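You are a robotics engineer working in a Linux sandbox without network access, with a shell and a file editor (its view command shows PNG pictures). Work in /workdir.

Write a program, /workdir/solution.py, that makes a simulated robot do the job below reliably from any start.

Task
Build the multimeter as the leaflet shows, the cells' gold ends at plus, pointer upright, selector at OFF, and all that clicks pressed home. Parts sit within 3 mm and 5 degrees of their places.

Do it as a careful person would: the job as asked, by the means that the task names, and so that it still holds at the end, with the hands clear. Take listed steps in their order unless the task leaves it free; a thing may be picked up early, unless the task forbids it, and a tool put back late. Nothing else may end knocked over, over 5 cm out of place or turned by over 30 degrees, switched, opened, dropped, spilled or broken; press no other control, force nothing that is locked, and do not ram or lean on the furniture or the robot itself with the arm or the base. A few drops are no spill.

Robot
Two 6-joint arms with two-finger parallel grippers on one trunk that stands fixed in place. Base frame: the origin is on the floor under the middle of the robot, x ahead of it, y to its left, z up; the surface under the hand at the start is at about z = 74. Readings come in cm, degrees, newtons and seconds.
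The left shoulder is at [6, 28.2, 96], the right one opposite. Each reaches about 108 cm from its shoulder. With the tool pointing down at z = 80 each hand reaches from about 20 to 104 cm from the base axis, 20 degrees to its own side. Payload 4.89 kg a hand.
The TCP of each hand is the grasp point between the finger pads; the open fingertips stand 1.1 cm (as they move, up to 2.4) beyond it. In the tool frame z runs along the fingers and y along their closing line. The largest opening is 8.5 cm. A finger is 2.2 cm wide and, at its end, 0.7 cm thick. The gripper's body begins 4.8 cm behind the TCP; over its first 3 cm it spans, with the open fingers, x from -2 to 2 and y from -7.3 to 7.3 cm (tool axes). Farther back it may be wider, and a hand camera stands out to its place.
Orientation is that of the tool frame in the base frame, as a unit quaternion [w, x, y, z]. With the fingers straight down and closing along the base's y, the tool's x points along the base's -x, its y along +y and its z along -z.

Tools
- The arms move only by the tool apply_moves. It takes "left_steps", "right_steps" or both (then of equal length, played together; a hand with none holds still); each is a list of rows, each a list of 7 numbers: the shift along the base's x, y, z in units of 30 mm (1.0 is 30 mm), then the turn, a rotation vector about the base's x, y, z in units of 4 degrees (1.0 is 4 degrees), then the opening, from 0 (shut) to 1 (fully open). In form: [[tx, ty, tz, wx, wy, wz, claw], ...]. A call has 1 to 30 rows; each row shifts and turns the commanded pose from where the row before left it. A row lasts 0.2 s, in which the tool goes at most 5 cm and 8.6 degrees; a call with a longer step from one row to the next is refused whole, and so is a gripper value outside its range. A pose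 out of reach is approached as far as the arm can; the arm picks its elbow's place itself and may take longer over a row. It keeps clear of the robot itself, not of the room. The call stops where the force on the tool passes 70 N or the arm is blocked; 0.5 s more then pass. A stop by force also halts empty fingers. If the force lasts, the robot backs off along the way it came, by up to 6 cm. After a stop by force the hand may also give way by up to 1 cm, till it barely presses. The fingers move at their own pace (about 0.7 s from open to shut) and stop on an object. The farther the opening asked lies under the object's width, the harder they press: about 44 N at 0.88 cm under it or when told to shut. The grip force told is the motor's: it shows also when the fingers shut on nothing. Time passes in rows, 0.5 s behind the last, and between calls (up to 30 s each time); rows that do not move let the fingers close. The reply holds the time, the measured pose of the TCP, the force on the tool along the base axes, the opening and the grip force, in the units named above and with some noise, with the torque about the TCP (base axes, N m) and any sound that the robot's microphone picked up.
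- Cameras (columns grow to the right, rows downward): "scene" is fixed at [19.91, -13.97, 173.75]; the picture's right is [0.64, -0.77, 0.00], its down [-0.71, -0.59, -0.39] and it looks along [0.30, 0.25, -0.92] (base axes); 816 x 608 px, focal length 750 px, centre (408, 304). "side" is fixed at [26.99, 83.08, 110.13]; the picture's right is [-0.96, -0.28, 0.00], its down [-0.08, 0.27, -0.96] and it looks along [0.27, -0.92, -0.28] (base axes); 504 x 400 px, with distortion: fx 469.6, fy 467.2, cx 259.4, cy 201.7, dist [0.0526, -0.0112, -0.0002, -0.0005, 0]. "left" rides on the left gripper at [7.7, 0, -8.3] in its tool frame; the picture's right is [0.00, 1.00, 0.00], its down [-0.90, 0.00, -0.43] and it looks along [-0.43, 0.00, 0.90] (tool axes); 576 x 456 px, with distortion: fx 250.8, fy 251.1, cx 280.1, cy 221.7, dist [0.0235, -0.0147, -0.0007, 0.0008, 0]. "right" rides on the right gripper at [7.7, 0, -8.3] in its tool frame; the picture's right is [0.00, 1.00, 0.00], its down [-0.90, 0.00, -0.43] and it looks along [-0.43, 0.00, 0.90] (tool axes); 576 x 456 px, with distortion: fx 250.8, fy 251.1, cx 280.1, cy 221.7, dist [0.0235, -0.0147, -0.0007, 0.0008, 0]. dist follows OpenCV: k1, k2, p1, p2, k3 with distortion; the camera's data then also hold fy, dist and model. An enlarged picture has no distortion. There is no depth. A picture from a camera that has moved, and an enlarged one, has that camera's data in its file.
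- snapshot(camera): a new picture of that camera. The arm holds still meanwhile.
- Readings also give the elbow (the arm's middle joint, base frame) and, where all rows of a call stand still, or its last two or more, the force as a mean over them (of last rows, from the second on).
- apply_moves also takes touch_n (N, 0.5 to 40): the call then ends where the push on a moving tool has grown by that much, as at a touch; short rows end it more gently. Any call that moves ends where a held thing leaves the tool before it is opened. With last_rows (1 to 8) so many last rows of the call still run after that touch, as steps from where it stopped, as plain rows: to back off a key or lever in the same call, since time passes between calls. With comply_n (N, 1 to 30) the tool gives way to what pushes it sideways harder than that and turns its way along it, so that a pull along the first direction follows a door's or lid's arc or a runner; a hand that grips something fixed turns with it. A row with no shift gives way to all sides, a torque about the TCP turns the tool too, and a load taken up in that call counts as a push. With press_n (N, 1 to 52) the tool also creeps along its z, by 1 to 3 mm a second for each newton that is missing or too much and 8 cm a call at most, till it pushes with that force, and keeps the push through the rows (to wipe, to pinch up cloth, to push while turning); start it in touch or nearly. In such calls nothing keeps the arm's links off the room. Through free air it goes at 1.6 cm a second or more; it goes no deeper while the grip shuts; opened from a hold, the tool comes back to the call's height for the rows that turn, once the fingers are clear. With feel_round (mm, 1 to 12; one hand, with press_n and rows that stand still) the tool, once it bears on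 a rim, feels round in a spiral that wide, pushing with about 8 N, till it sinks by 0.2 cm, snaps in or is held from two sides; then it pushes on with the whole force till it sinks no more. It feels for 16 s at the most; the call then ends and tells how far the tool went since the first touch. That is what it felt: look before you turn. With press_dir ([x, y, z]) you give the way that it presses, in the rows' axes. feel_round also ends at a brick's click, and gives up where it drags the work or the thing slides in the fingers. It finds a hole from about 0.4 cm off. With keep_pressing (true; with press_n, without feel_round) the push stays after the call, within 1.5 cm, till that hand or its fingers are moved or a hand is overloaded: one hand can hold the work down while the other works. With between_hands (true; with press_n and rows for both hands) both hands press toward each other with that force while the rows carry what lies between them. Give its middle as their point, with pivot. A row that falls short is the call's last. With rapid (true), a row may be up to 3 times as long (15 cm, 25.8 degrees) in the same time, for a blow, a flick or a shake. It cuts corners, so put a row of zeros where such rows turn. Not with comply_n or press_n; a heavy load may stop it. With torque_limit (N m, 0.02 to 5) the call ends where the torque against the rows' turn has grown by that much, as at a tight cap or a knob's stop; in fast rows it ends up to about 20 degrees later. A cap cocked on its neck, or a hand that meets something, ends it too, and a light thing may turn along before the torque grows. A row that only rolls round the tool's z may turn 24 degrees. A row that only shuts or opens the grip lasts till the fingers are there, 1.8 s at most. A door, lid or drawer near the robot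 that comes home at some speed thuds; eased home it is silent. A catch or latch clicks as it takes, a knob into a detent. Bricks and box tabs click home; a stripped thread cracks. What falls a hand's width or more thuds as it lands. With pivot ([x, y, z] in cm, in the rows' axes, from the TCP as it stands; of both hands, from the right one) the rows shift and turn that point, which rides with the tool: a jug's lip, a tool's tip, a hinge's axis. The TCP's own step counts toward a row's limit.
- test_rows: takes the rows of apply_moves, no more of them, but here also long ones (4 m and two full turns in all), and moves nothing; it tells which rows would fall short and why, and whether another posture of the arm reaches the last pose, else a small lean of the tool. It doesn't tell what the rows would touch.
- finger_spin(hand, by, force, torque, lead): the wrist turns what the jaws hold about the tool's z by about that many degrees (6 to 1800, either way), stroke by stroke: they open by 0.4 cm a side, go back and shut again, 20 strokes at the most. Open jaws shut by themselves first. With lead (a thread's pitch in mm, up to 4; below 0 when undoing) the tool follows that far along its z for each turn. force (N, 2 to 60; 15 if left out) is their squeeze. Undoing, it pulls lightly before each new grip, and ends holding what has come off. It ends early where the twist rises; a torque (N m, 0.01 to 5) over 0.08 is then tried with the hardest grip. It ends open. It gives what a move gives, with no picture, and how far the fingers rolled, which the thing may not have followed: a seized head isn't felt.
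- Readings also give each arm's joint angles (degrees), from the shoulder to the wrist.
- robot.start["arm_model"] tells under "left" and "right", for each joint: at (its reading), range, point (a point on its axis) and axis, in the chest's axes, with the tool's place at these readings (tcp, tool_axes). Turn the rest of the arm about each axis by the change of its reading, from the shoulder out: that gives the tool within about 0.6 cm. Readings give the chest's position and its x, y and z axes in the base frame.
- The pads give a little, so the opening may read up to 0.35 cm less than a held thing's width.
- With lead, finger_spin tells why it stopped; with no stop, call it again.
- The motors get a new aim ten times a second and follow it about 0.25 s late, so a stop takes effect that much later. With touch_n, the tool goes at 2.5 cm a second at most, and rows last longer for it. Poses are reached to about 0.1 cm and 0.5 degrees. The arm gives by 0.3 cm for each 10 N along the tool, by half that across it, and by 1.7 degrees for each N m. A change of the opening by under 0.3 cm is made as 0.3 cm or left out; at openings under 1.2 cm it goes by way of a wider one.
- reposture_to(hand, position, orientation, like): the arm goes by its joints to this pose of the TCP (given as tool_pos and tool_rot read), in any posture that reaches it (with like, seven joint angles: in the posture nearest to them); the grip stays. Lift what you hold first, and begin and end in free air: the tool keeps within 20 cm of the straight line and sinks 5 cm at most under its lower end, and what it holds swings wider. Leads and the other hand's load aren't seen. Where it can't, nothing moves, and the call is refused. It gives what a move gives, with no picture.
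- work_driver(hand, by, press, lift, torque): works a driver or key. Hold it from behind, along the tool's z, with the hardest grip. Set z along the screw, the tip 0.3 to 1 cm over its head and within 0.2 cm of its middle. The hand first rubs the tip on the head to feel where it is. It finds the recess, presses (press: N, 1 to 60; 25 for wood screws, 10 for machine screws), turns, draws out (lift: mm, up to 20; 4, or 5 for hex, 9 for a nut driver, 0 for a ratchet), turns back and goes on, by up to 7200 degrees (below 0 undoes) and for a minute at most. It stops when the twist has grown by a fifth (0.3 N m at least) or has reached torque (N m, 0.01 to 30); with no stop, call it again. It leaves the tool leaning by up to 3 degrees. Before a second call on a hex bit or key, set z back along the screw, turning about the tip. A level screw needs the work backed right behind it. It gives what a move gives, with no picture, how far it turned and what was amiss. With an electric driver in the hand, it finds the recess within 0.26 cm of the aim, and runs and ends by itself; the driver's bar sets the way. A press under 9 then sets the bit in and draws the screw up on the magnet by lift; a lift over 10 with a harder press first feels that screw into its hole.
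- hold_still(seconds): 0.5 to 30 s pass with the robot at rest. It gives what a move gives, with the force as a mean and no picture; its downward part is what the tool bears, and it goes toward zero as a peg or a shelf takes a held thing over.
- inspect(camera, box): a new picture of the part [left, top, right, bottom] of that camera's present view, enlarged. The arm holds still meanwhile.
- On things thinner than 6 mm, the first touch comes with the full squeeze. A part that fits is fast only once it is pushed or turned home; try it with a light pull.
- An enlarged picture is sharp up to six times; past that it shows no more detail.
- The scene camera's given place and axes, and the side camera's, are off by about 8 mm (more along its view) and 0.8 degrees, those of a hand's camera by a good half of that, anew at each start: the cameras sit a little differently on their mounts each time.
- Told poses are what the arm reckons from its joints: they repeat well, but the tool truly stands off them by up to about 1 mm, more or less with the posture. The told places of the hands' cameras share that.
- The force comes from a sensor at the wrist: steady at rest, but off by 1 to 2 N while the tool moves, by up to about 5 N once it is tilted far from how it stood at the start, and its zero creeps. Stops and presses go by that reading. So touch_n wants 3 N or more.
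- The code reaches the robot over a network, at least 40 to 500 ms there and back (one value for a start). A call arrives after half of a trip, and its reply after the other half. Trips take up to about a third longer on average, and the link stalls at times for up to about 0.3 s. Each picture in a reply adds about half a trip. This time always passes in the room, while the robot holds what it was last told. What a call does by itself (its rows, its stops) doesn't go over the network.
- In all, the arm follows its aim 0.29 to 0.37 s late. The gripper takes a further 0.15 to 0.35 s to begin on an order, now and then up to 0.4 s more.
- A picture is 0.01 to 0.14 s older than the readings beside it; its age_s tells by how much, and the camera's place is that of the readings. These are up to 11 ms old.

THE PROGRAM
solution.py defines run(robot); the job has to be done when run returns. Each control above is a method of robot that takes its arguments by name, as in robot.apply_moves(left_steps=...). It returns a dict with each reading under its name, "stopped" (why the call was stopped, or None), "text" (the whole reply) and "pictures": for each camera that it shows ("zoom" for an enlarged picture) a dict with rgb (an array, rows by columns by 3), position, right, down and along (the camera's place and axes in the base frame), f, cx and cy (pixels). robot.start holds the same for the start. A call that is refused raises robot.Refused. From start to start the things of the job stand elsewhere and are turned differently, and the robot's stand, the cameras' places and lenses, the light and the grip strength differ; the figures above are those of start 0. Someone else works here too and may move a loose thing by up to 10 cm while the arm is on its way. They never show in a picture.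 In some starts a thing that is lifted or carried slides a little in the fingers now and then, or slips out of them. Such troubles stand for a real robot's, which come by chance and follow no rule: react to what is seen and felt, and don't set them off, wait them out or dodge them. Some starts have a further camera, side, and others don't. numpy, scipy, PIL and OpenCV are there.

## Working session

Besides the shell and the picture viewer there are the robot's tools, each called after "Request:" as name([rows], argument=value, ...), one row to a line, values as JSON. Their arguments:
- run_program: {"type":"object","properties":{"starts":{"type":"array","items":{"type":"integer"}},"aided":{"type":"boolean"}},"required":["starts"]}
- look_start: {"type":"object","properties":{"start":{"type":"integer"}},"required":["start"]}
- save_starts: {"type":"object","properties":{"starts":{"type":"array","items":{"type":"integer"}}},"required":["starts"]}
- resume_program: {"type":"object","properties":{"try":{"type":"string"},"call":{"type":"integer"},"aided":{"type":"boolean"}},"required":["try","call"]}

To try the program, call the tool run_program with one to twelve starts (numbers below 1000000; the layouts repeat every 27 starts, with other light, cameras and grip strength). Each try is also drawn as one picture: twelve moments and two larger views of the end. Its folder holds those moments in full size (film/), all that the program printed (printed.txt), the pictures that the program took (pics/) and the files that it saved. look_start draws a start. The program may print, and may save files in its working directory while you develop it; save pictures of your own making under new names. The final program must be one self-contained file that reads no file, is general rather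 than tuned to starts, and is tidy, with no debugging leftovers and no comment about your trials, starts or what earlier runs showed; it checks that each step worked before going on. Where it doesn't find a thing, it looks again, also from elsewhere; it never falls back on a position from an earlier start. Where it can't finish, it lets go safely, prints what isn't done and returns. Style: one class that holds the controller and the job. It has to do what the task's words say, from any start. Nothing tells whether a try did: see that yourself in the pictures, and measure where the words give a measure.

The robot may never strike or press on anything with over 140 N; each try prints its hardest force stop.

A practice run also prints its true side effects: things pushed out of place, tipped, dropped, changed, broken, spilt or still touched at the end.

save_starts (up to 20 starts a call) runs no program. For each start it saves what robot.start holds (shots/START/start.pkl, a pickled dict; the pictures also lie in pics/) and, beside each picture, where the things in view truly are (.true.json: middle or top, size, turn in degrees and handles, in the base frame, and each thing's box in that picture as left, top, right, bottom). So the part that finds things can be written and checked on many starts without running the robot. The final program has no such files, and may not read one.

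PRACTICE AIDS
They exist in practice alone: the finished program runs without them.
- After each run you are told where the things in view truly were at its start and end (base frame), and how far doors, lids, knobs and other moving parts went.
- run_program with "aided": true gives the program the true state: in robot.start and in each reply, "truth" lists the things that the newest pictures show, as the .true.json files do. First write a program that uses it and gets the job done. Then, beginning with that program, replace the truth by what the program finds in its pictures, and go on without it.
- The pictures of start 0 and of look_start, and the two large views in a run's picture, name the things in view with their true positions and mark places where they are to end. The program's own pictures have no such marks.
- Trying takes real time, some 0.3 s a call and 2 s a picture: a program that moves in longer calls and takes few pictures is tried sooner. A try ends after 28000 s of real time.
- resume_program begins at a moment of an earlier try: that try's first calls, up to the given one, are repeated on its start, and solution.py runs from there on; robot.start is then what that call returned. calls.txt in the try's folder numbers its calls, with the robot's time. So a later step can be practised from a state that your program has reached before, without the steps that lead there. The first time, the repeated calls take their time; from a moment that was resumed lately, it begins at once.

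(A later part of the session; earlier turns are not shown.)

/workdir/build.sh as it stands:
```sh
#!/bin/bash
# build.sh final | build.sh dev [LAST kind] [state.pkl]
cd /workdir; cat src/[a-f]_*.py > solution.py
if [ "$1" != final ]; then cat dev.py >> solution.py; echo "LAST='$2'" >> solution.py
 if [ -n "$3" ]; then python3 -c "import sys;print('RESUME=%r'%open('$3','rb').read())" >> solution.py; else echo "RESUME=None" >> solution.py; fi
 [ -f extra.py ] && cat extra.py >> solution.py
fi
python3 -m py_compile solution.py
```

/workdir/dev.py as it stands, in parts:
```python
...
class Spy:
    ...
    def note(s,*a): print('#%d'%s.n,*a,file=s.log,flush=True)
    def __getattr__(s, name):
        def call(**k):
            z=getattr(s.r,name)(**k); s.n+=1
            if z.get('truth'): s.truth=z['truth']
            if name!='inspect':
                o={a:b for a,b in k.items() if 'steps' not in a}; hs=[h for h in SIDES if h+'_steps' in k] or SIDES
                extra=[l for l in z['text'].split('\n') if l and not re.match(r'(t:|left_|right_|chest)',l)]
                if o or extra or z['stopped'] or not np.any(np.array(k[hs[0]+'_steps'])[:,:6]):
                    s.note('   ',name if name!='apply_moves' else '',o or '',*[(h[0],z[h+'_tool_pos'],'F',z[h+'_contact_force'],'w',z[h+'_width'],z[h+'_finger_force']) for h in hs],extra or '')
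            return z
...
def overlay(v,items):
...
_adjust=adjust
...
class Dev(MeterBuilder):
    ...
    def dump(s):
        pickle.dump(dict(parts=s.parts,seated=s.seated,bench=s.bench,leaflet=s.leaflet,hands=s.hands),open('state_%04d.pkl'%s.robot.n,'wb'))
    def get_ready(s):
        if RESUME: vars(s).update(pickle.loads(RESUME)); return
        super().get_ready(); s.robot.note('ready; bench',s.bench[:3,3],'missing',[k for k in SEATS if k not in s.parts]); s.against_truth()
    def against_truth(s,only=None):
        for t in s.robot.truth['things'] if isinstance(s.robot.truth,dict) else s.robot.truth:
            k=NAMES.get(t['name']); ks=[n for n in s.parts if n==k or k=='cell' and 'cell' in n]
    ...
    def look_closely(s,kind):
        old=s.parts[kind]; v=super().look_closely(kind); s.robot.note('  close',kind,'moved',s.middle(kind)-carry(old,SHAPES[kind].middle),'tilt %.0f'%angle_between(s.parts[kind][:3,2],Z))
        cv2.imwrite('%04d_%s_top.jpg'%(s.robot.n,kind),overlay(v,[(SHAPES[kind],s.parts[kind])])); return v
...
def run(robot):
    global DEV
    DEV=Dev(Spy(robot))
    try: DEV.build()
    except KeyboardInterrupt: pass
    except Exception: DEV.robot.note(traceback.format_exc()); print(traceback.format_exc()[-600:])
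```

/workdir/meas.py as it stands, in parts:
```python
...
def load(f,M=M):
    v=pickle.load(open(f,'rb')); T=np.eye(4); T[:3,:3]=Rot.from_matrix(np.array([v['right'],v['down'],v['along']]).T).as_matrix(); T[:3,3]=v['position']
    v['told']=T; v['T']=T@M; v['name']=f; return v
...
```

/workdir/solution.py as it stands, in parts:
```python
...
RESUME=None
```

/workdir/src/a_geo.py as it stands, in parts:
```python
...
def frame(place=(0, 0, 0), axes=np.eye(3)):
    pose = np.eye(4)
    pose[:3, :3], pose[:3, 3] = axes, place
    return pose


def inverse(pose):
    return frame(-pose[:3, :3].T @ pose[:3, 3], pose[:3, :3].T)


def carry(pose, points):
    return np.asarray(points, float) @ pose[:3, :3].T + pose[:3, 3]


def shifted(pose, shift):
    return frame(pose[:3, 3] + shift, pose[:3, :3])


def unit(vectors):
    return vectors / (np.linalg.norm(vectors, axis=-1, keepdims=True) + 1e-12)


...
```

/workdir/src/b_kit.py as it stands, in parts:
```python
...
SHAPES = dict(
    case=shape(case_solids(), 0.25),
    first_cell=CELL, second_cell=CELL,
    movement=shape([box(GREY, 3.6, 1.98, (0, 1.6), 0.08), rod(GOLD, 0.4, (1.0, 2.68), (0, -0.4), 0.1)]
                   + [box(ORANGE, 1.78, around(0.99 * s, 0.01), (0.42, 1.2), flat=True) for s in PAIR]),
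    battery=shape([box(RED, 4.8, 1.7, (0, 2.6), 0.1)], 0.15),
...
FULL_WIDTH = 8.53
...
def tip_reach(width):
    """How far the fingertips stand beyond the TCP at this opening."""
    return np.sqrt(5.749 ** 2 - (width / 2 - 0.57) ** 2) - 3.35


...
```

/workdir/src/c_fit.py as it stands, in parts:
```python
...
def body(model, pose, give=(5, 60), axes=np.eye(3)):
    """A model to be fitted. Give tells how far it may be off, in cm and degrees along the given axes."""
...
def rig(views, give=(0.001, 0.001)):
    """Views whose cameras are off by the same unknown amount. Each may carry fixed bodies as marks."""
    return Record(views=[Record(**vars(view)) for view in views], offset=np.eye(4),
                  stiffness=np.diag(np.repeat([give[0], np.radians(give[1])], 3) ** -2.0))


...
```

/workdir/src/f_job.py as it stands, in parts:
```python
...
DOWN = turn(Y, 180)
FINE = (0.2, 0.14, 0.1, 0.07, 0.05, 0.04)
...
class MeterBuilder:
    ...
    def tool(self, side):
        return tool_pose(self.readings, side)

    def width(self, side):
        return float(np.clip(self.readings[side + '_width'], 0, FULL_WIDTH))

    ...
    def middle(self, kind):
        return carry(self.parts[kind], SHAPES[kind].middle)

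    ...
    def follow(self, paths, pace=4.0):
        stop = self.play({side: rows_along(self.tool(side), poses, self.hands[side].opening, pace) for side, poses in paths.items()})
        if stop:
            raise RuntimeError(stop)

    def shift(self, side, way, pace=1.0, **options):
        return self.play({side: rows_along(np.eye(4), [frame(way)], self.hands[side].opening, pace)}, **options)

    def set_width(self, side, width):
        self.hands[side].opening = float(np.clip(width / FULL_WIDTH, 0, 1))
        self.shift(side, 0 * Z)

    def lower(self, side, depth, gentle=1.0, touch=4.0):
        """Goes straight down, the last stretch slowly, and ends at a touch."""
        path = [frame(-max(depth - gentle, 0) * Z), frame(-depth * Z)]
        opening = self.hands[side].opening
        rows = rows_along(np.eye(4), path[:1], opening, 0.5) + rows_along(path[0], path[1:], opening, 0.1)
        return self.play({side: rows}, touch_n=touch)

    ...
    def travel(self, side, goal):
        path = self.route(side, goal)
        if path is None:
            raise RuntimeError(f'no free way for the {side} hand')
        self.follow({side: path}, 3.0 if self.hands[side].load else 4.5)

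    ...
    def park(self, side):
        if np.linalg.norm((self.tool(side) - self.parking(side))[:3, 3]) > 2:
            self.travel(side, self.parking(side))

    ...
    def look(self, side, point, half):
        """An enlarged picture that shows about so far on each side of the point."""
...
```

```bash
cd /workdir; cut -c1-260 runs/016_start3/log.txt | head -90
```

```text
#1       ('l', [43.99, 22.02, 117.98], 'F', [0.7, 0.2, -0.4], 'w', 8.52, 0.1) ('r', [44.0, -21.95, 118.04], 'F', [-0.1, 0.1, 0.0], 'w', 8.52, 0.1) ["left joints allow a turn about the tool's z of: [180.0, -160.0]", "right joints allow a turn about the tool's z
#2       ('l', [44.02, 22.02, 117.99], 'F', [0.8, -0.1, -0.3], 'w', 2.57, 0.1) ('r', [44.0, -21.95, 118.04], 'F', [-0.1, 0.1, -0.1], 'w', 2.6, 0.1) ["left joints allow a turn about the tool's z of: [180.0, -160.0]", "right joints allow a turn about the tool's 
#5       ('l', [44.02, 22.02, 117.98], 'F', [0.9, 0.0, -0.2], 'w', 8.52, 0.1) ('r', [44.0, -21.95, 118.04], 'F', [-0.2, 0.0, 0.0], 'w', 8.52, 0.0) ["left joints allow a turn about the tool's z of: [180.0, -160.0]", "right joints allow a turn about the tool's z
#10       ('l', [33.04, 24.45, 99.67], 'F', [0.9, 0.4, -0.1], 'w', 8.52, 0.1) ('r', [32.95, -12.52, 99.59], 'F', [0.1, -0.1, 0.4], 'w', 8.52, 0.1) ["left joints allow a turn about the tool's z of: [100.0, -240.0]", "right joints allow a turn about the tool's z
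#13       ('l', [32.94, 5.58, 99.58], 'F', [0.3, -0.1, -0.9], 'w', 8.52, 0.2) ('r', [33.0, -31.41, 99.59], 'F', [0.0, 0.4, -0.3], 'w', 8.52, 0.1) ["left joints allow a turn about the tool's z of: [130.0, -210.0]", "right joints allow a turn about the tool's z 
#16       ('l', [51.0, 20.4, 99.59], 'F', [0.6, 0.5, -1.2], 'w', 8.52, 0.2) ('r', [51.01, -16.58, 99.6], 'F', [-0.1, -0.1, 0.1], 'w', 8.52, 0.1) ["left joints allow a turn about the tool's z of: [260.0, -90.0]", "right joints allow a turn about the tool's z of
#19       ('l', [51.01, 39.44, 99.62], 'F', [0.2, 0.0, -0.8], 'w', 8.52, 0.1) ('r', [51.02, 2.38, 99.6], 'F', [-0.3, -0.6, -0.4], 'w', 8.52, 0.0) ["left joints allow a turn about the tool's z of: [230.0, -110.0]", "right joints allow a turn about the tool's z 
#22       ('l', [38.96, 45.96, 101.69], 'F', [1.3, 0.0, -1.1], 'w', 8.52, 0.0) ["left joints allow a turn about the tool's z of: [140.0, -200.0]"]
#23       ('r', [39.02, -37.98, 101.81], 'F', [-0.2, 0.7, 0.3], 'w', 8.52, 0.0) ["right joints allow a turn about the tool's z of: [190.0, -150.0]"]
#23 ready; bench [44.03  4.03 74.77] missing []
#23   truth case err [-0.02 -0.11 -0.21] tilt 0 vs 0 in case [-0.11  0.02  1.65]
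#23   truth battery err [-0.07 -0.07 -0.04] tilt 0 vs 0 in case [-14.3   -5.59   1.58]
#23   truth rotor err [-0.11 -0.04 -0.11] tilt 0 vs 0 in case [ 32.12 -20.95  -0.05]
#23   truth scale err [-0.05 -0.06  0.05] tilt 0 vs 0 in case [-25.61   2.69   1.68]
#23   truth second_cell err [-0.02 -0.1  -0.05] tilt 90 vs 158 in case [-16.28 -23.9    0.12]
#23   truth first_cell err [-0.07 -0.09 -0.09] tilt 90 vs 0 in case [ -9.29 -16.19   1.  ]
#23   truth cover err [-0.08 -0.06  0.03] tilt 0 vs 0 in case [-16.12   9.51   2.35]
#23   truth board err [-0.05 -0.06  0.06] tilt 0 vs 0 in case [-25.6   -4.7    3.19]
#23   truth fuse err [-0.08 -0.02  0.09] tilt 72 vs 0 in case [  3.81 -18.28   0.58]
#23   truth buzzer err [-0.01 -0.04 -0.13] tilt 0 vs 0 in case [  8.61 -12.07   0.97]
#23   truth trimmer err [-0.03 -0.01  0.05] tilt 113 vs 90 in case [30.28  9.55  0.89]
#23   truth panel err [-0.07 -0.02  0.13] tilt 0 vs 0 in case [14.9  -0.96  1.83]
#23   truth selector err [-0.05 -0.02  0.06] tilt 0 vs 0 in case [26.9  -2.95  1.22]
#23   truth wheel err [-0.09  0.04 -0.14] tilt 0 vs 0 in case [29.49  5.65  0.9 ]
#23   truth red_jack err [-0.06 -0.05  0.05] tilt 90 vs 90 in case [21.5  -7.76  0.94]
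#23   truth black_jack err [0.02 0.01 0.23] tilt 106 vs 90 in case [27.8  -8.65  0.93]
#23 ===== first_cell t 57.3 cpu 28
#24       ('l', [35.54, 13.14, 87.23], 'F', [0.8, -0.5, -0.1], 'w', 8.52, 0.1) ["left joints allow a turn about the tool's z of: [200.0, -150.0]"]
#25   close first_cell moved [0.05 0.05 0.12] tilt 90
#25   plan S0.8 right lean 0/0 gap 0.51/0.15 w1.45 tip [-0.35  0.   -0.05]
#26       ('l', [38.91, 46.0, 101.78], 'F', [0.2, 0.1, -0.7], 'w', 8.52, 0.1) ["left joints allow a turn about the tool's z of: [140.0, -200.0]"]
#27       ('r', [27.82, 13.28, 101.79], 'F', [0.1, -0.8, -0.2], 'w', 2.69, 0.1) ["right joints allow a turn about the tool's z of: [240.0, -100.0]"]
#28       ('r', [27.86, 13.27, 80.18], 'F', [0.1, 0.2, 0.1], 'w', 2.69, 0.0) ["right joints allow a turn about the tool's z of: [240.0, -100.0]"]
#29   fit pick [[-0.05 -0.04  0.16] [ 0.59 -0.71 -0.21] m0.94 n288] cam [ 0.01 -0.02 -0.01][0.07 0.05 0.02]
#30       ('r', [27.8, 13.22, 80.41], 'F', [-0.4, 0.2, -0.2], 'w', 2.69, 0.0) ["right joints allow a turn about the tool's z of: [240.0, -100.0]"]
#31      {'touch_n': 4.0} ('r', [27.83, 13.27, 77.82], 'F', [-0.2, 0.0, 0.0], 'w', 2.69, 0.2) ["right joints allow a turn about the tool's z of: [240.0, -100.0]"]
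#32       ('r', [27.83, 13.27, 77.83], 'F', [0.0, 0.0, 0.5], 'w', 1.39, 32.4) ["right joints allow a turn about the tool's z of: [240.0, -100.0]"]
#33       ('r', [27.81, 13.25, 79.32], 'F', [-0.1, -0.1, -0.5], 'w', 1.39, 31.9) ["right joints allow a turn about the tool's z of: [240.0, -100.0]"]
#34       ('r', [37.23, 6.61, 79.92], 'F', [-0.2, -0.1, 0.1], 'w', 1.33, 45.3) ["right joints allow a turn about the tool's z of: [220.0, -130.0]"]
#35       ('l', [36.24, 28.98, 90.86], 'F', [1.7, -1.5, 0.0], 'w', 8.52, 0.1) ["left joints allow a turn about the tool's z of: [170.0, -180.0]"]
#37   fit sight [[-0.07 -0.04  0.03] [-0.   -0.01  0.28] m0.67 n429] [[ 0.12 -0.06 -0.12] [ 0.   -1.4  -0.33] m0.46 n172] cam [ 0.01  0.   -0.01][0.02 0.09 0.07]
#38       ('r', [37.18, 6.7, 79.98], 'F', [-0.1, 0.2, -0.2], 'w', 0.59, 0.1) ["right joints allow a turn about the tool's z of: [220.0, -120.0]", 'stopped in row 1 (right hand): the held thing left the tool; the commanded pose is now the measured one']
#38 Traceback (most recent call last):
  File "solution.py", line 1586, in run
    try: DEV.build()
         ~~~~~~~~~^^
  File "solution.py", line 1508, in build
    self.fit(kind)
    ~~~~~~~~^^^^^^
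  File "solution.py", line 1573, in fit
    s.now=kind; s.dump(); s.robot.note('=====',kind,'t',s.readings['t'],'cpu %.0f'%time.process_time()); r=super().fit(kind)
                                                                                                           ~~~~~~~~~~~^^^^^^
  File "solution.py", line 1501, in fit
    self.insert(kind, plan)
    ~~~~~~~~~~~^^^^^^^^^^^^
  File "solution.py", line 1482, in insert
    self.align(side, entry + 0.3)
    ~~~~~~~~~~^^^^^^^^^^^^^^^^^^^
  File "solution.py", line 1472, in align
    self.follow({side: [goal @ load.hold]}, 0.5)
    ~~~~~~~~~~~^^^^^^^^^^^^^^^^^^^^^^^^^^^^^^^^^
  File "solution.py", line 1181, in follow
    raise RuntimeError(stop)
RuntimeError: stopped in row 1 (right hand): the held thing left the tool; the commanded pose is now the measured one
```

```bash
cd /workdir; sed -i "s/r'(t:|left_|right_|chest)'/r'(t:|left_|right_|chest|left joints|right joints)'/" dev.py; cd runs/016_start3; ls; python3 -c "
import cv2,glob,numpy as np
cv2.imwrite('/workdir/v/a.png',np.vstack([cv2.imread(f) for f in sorted(glob.glob('*_pick.jpg')+glob.glob('*_sight.jpg'))]))"
```

```text
0025_first_cell_top.jpg
0029_first_cell_pick.jpg
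0029_first_cell_pick.pkl
0037_first_cell_sight.jpg
0037_first_cell_sight.pkl
calls.txt
film
film.png
log.txt
pics
printed.txt
solution.py
state_0023.pkl
```

View /workdir/v/a.png

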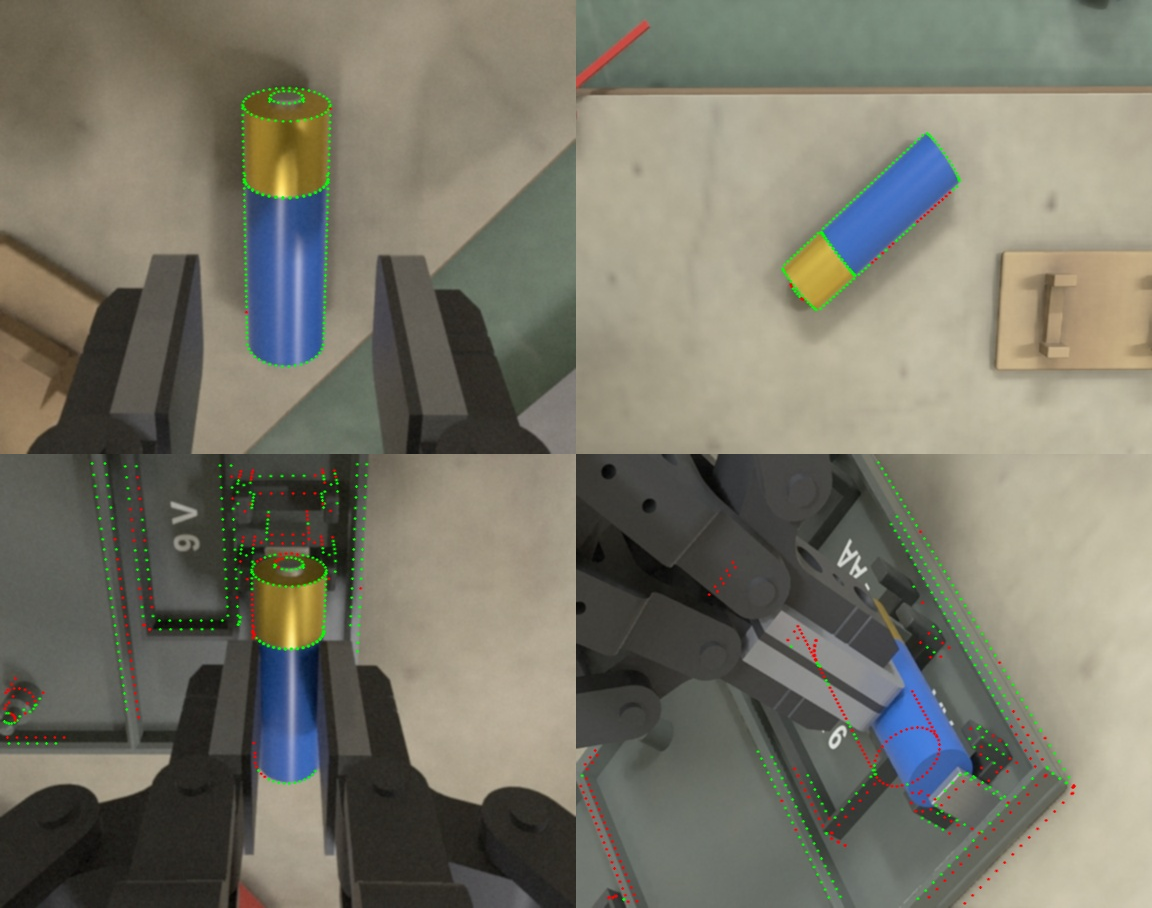

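```bash
cd /workdir; python3 - <<'E'
p='dev.py'; s=open(p).read()
s=s.replace("        if RESUME: vars(s).update(pickle.loads(RESUME)); return\n","        if RESUME: return\n")
s=s.replace("    DEV=Dev(Spy(robot))\n","""    if RESUME:
        DEV=Dev.__new__(Dev); DEV.robot=Spy(robot); DEV.readings=robot.start; vars(DEV).update(pickle.loads(RESUME)); DEV.robot.n=DEV.n
    else: DEV=Dev(Spy(robot))
""")
s=s.replace("leaflet=s.leaflet,hands=s.hands)","leaflet=s.leaflet,hands=s.hands,n=s.robot.n)")
open(p,'w').write(s)
import pickle
d=pickle.load(open('runs/016_start3/state_0023.pkl','rb')); d['n']=23; pickle.dump(d,open('runs/016_start3/state_0023.pkl','wb'))
E
cat > extra.py <<'E'
def build(s):
    s.now='x'
    for side,x in(('left',-12),('right',12)):
        for w in (0,3):
            s.hands[side].opening=w/FULL_WIDTH
            s.travel(side,frame(carry(s.bench,(x,1 if side=='left' else -10,4)),DOWN)); s.lower(side,2.2,1.5); s.readings=s.robot.hold_still(seconds=.5); s.robot.note('tip z',s.tool(side)[2,3]-tip_reach(s.width(side))); s.shift(side,3*Z)
        s.park(side)
    side='left'; kind='first_cell'; m=SHAPES[kind]
    for depth,sq in((.3,.2),(.3,.4),(.3,.9),(.45,.4),(.45,.9),(.6,.9)):
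        v=s.look_closely(kind); P=s.parts[kind]; c=s.middle(kind); ax=unit(P[:3,2]*(1,1,0)); ax*=-np.sign(ax[0])
        G=frame((c[0],c[1],75.0+.725-depth+tip_reach(1.45)),np.array([ax,np.cross(-Z,ax),-Z]).T)
        s.hands[side].opening=2.4/FULL_WIDTH; s.travel(side,shifted(G,2.5*Z)); s.follow({side:[G]},.5); s.robot.note('depth',depth,'squeeze',sq)
        s.set_width(side,1.45-sq); s.shift(side,.5*Z,.5); rel0=inverse(G)@P
        for k in range(3):
            v=s.look(side,c,4); t=body(m,s.tool(side)@rel0,((.03,.1,.4),(1,5,1)),s.tool(side)[:3,:3]); _adjust([t],[rig([v])],FINE); s.robot.note('in hand',(inverse(s.tool(side))@t.pose)[:3,3]-(0,0,tip_reach(1.45)),t.match)
            if k==1: cv2.imwrite('x_%s_%s.jpg'%(depth,sq),overlay(v,[(m,t.pose)]))
            s.readings=s.robot.hold_still(seconds=6); 
        s.shift(side,-.45*Z,.3); s.set_width(side,2.4); s.shift(side,3*Z)
Dev.build=build
E
sed -i "s/if o or extra or z\['stopped'\] or not/if o or extra or z['stopped'] or name!='apply_moves' or not/" dev.py
./build.sh dev '' runs/016_start3/state_0023.pkl
```

```text
(no output)
```

Request:
resume_program(try="016_start3", call=23, aided=true)

```text
start 3: the program ran to its end; ended at 325 s after 108 calls; force stops 0; side effects: none; picture: runs/017_start3/film.png
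truly, at the start (base frame, cm): meter case middle [44.1, 4.0, 76.3], turned -90.0 degrees; block battery middle [38.5, 18.2, 76.2], turned -57.0 degrees; switch rotor middle [23.1, -28.2, 74.6], turned 95.0 degrees; scale plate middle [46.8, 29.5, 76.3], turned -90.0 degrees; round cell middle [20.2, 20.2, 74.7], turned 152.0 degrees; round cell middle [27.9, 13.2, 75.6], turned -51.0 degrees; battery cover middle [53.6, 20.0, 77.0], turned -95.0 degrees; range board middle [39.4, 29.5, 77.8], turned -90.0 degrees; meter fuse middle [25.8, 0.1, 75.2], turned -12.0 degrees; buzzer middle [32.0, -4.7, 75.6], turned -31.0 degrees; zero trimmer middle [53.6, -26.4, 75.6], turned -40.0 degrees; range panel middle [43.1, -11.0, 76.5], turned -93.0 degrees; range selector middle [41.1, -23.0, 75.9], turned -93.0 degrees; zero wheel middle [49.7, -25.6, 75.6], turned -71.0 degrees; red jack middle [36.3, -17.6, 75.6], turned 136.0 degrees; black jack middle [35.4, -23.9, 75.6], turned 68.0 degrees
truly, at the end (base frame, cm): meter case middle [44.1, 4.0, 76.3], turned -90.0 degrees; block battery middle [38.5, 18.2, 76.2], turned -57.0 degrees; switch rotor middle [23.1, -28.2, 74.6], turned 95.0 degrees; scale plate middle [46.8, 29.5, 76.3], turned -90.0 degrees; round cell middle [20.2, 20.2, 74.7], turned 152.0 degrees; round cell middle [27.9, 13.1, 75.6], turned -51.0 degrees; battery cover middle [53.6, 20.0, 77.0], turned -95.0 degrees; range board middle [39.4, 29.5, 77.8], turned -90.0 degrees; meter fuse middle [25.8, 0.1, 75.2], turned -13.0 degrees; buzzer middle [32.0, -4.7, 75.6], turned -31.0 degrees; zero trimmer middle [53.6, -26.4, 75.6], turned -40.0 degrees; range panel middle [43.1, -11.0, 76.5], turned -93.0 degrees; range selector middle [41.1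, -23.0, 75.9], turned -93.0 degrees; zero wheel middle [49.7, -25.6, 75.6], turned -71.0 degrees; red jack middle [36.3, -17.6, 75.6], turned 136.0 degrees; black jack middle [35.4, -23.9, 75.6], turned 68.0 degrees
```

```bash
cd /workdir; d=$(ls -d runs/* | tail -1); echo $d; cut -c1-200 $d/log.txt | sed "s/('r', \[[^]]*\], 'F', \[[^]]*\], 'w', [0-9.]*, [0-9.]*)  *$//" | head -90
```

```text
runs/017_start3
#25      {'touch_n': 4.0} ('l', [45.04, 16.07, 78.66], 'F', [0.2, 0.1, -0.8], 'w', 0.0, 23.6) ["stopped in row 3 (left hand): the force on the tool changed by as much as was asked; the commanded pose 
#26     hold_still {'seconds': 0.5} ('l', [45.04, 16.07, 78.66], 'F', [0.1, 0.1, -1.0], 'w', 0.0, 23.7) 
#26 tip z 76.2893268752707
#29      {'touch_n': 4.0} ('l', [45.08, 15.96, 79.18], 'F', [-0.4, 1.6, 2.6], 'w', 2.99, 0.1) ["stopped in row 2 (left hand): the force on the tool changed by as much as was asked; the commanded pose 
#30     hold_still {'seconds': 0.5} ('l', [45.08, 15.96, 79.19], 'F', [-0.6, 1.6, 2.7], 'w', 2.99, 0.1) 
#30 tip z 76.86590306744765
#34      {'touch_n': 4.0} ('r', [34.08, -7.93, 77.31], 'F', [0.1, 0.0, 0.2], 'w', 0.0, 37.1) ["stopped in row 12 (right hand): the force on the tool changed by as much as was asked; the commanded pose
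#35     hold_still {'seconds': 0.5} ('l', [39.02, 46.02, 101.81], 'F', [0.4, -0.1, -0.5], 'w', 2.99, 0.2) 
#35 tip z 74.93932687527071
#38      {'touch_n': 4.0} ('r', [34.12, -7.98, 77.26], 'F', [0.0, -0.1, 0.5], 'w', 2.99, 0.1) ["stopped in row 13 (right hand): the force on the tool changed by as much as was asked; the commanded pos
#39     hold_still {'seconds': 0.5} ('l', [39.02, 46.02, 101.81], 'F', [0.3, -0.3, -0.4], 'w', 2.99, 0.1) 
#39 tip z 74.93590306744765
#43   close first_cell moved [0.08 0.04 0.1 ] tilt 90
#45 depth 0.3 squeeze 0.2
#46       ('l', [27.98, 13.14, 77.77], 'F', [0.0, 0.7, -0.3], 'w', 1.39, 17.9) 
#48 in hand [ 0.01  0.   -0.2 ] 0.9642857142857143
#49     hold_still {'seconds': 6} ('l', [28.0, 13.16, 78.24], 'F', [0.4, -0.2, -1.2], 'w', 1.39, 17.6) 
#50 in hand [ 0.01  0.   -0.2 ] 0.9642857142857143
#51     hold_still {'seconds': 6} ('l', [28.01, 13.16, 78.24], 'F', [0.4, 0.0, -1.0], 'w', 1.39, 17.9) 
#52 in hand [ 0.01 -0.01 -0.19] 0.9642857142857143
#53     hold_still {'seconds': 6} ('l', [28.0, 13.16, 78.24], 'F', [0.5, -0.1, -1.0], 'w', 1.39, 18.0) 
#55       ('l', [28.01, 13.18, 77.83], 'F', [0.5, 0.4, -0.5], 'w', 2.36, 0.1) 
#58   close first_cell moved [-0.03  0.06  0.05] tilt 90
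#60 depth 0.3 squeeze 0.4
#61       ('l', [27.86, 13.18, 77.83], 'F', [0.7, 0.5, -0.4], 'w', 1.39, 18.3) 
#63 in hand [-0.01 -0.05 -0.37] 0.9651162790697675
#64     hold_still {'seconds': 6} ('l', [27.85, 13.19, 78.31], 'F', [1.2, -0.1, -1.3], 'w', 1.39, 18.7) 
#65 in hand [-0.01 -0.04 -0.36] 0.9642857142857143
#66     hold_still {'seconds': 6} ('l', [27.85, 13.19, 78.31], 'F', [0.9, -0.2, -1.1], 'w', 1.39, 18.2) 
#67 in hand [-0.01 -0.04 -0.36] 0.9642857142857143
#68     hold_still {'seconds': 6} ('l', [27.85, 13.19, 78.31], 'F', [0.8, -0.1, -1.3], 'w', 1.39, 18.6) 
#70       ('l', [27.84, 13.19, 77.93], 'F', [0.2, -0.1, -0.7], 'w', 2.36, 0.1) 
#73   close first_cell moved [ 0.01 -0.06  0.  ] tilt 90
#75 depth 0.3 squeeze 0.9
#76       ('l', [27.91, 13.14, 77.84], 'F', [0.9, -0.7, -0.4], 'w', 1.39, 40.4) 
#78 in hand [ 0.   -0.02 -0.24] 0.963855421686747
#79     hold_still {'seconds': 6} ('l', [27.94, 13.13, 78.33], 'F', [1.1, -0.9, -1.1], 'w', 1.39, 40.6) 
#80 in hand [ 0.01 -0.03 -0.2 ] 0.963855421686747
#81     hold_still {'seconds': 6} ('l', [27.94, 13.13, 78.33], 'F', [0.9, -0.6, -1.0], 'w', 1.39, 40.5) 
#82 in hand [ 0.   -0.02 -0.21] 0.963855421686747
#83     hold_still {'seconds': 6} ('l', [27.94, 13.13, 78.33], 'F', [1.0, -0.7, -0.9], 'w', 1.39, 41.1) 
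#85       ('l', [27.93, 13.13, 77.93], 'F', [1.1, -0.2, -0.5], 'w', 2.45, 0.0) 
#88   close first_cell moved [-0.02 -0.03  0.02] tilt 90
#90 depth 0.45 squeeze 0.4
#91       ('l', [27.87, 13.1, 77.69], 'F', [0.7, 0.0, -0.5], 'w', 1.45, 18.8) 
#93 in hand [ 0.    0.02 -0.35] 0.9662921348314607
#94     hold_still {'seconds': 6} ('l', [27.87, 13.09, 78.18], 'F', [-0.1, 0.3, -1.0], 'w', 1.39, 19.0) 
#95 in hand [ 0.01  0.01 -0.33] 0.9647058823529412
#96     hold_still {'seconds': 6} ('l', [27.87, 13.09, 78.18], 'F', [0.2, 0.3, -0.9], 'w', 1.39, 18.9) 
#97 in hand [ 0.01  0.01 -0.33] 0.9647058823529412
#98     hold_still {'seconds': 6} ('l', [27.87, 13.09, 78.18], 'F', [0.2, 0.1, -0.9], 'w', 1.39, 18.8) 
#100       ('l', [27.89, 13.1, 77.78], 'F', [0.7, -0.3, -0.6], 'w', 2.36, 0.0) 
#103   close first_cell moved [ 0.04  0.   -0.01] tilt 90
#105 depth 0.45 squeeze 0.9
#106       ('l', [27.92, 13.13, 77.66], 'F', [-0.5, 0.2, -0.2], 'w', 1.39, 36.7) 
#108 in hand [-0.01  0.01 -0.42] 0.9523809523809523
#109     hold_still {'seconds': 6} ('l', [27.89, 13.13, 78.19], 'F', [0.2, -0.6, -1.1], 'w', 1.39, 37.7) 
#110 in hand [-0.01  0.02 -0.4 ] 0.9529411764705882
#111     hold_still {'seconds': 6} ('l', [27.89, 13.13, 78.19], 'F', [-0.1, -0.5, -1.1], 'w', 1.39, 37.1) 
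#112 in hand [-0.01  0.02 -0.4 ] 0.9529411764705882
#113     hold_still {'seconds': 6} ('l', [27.89, 13.13, 78.19], 'F', [0.2, -0.5, -1.0], 'w', 1.39, 37.4) 
#115       ('l', [27.89, 13.14, 77.77], 'F', [0.0, -0.2, -0.5], 'w', 2.45, 0.0) 
#118   close first_cell moved [-0. -0.  0.] tilt 90
#120 depth 0.6 squeeze 0.9
#121       ('l', [27.87, 13.12, 77.53], 'F', [0.2, -0.6, 0.1], 'w', 1.39, 39.7) 
#123 in hand [-0.01 -0.02 -0.56] 0.9634146341463414
#124     hold_still {'seconds': 6} ('l', [27.87, 13.1, 78.03], 'F', [0.5, -0.4, -1.0], 'w', 1.39, 39.3) 
#125 in hand [-0.01 -0.02 -0.56] 0.963855421686747
#126     hold_still {'seconds': 6} ('l', [27.87, 13.1, 78.03], 'F', [0.4, -0.5, -1.0], 'w', 1.39, 39.3) 
#127 in hand [-0.01 -0.02 -0.56] 0.963855421686747
#128     hold_still {'seconds': 6} ('l', [27.87, 13.1, 78.03], 'F', [0.3, -0.3, -1.1], 'w', 1.39, 39.4) 
#130       ('l', [27.84, 13.09, 77.59], 'F', [0.3, -0.9, 0.4], 'w', 2.4, 0.0) 
```

```bash
cd /workdir && ls && rm -f extra.py && cat build.sh && wc -l src/* dev.py
```

```text
__pycache__
ba.py
ba2.py
build.sh
camv.py
d1.py
d2.py
d3.py
d4.py
d5.py
d6.py
d7.py
dev.py
dims.py
ex.py
extra.py
lib.py
m1.py
m2.py
meas.py
mont.py
ortho.py
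pics
runs
shots
solution.py
src
start0
sv.py
t1.py
t2.py
t3.py
t4.py
t5.py
t6.py
t7.py
t8.py
t9.py
tab.py
v
#!/bin/bash
# build.sh final | build.sh dev [LAST kind] [state.pkl]
cd /workdir; cat src/[a-f]_*.py > solution.py
if [ "$1" != final ]; then cat dev.py >> solution.py; echo "LAST='$2'" >> solution.py
 if [ -n "$3" ]; then python3 -c "import sys;print('RESUME=%r'%open('$3','rb').read())" >> solution.py; else echo "RESUME=None" >> solution.py; fi
 [ -f extra.py ] && cat extra.py >> solution.py
fi
python3 -m py_compile solution.py
  199 src/a_geo.py
  130 src/b_kit.py
  186 src/c_fit.py
  314 src/d_find.py
  227 src/e_plan.py
  456 src/f_job.py
   78 dev.py
 1590 total
```

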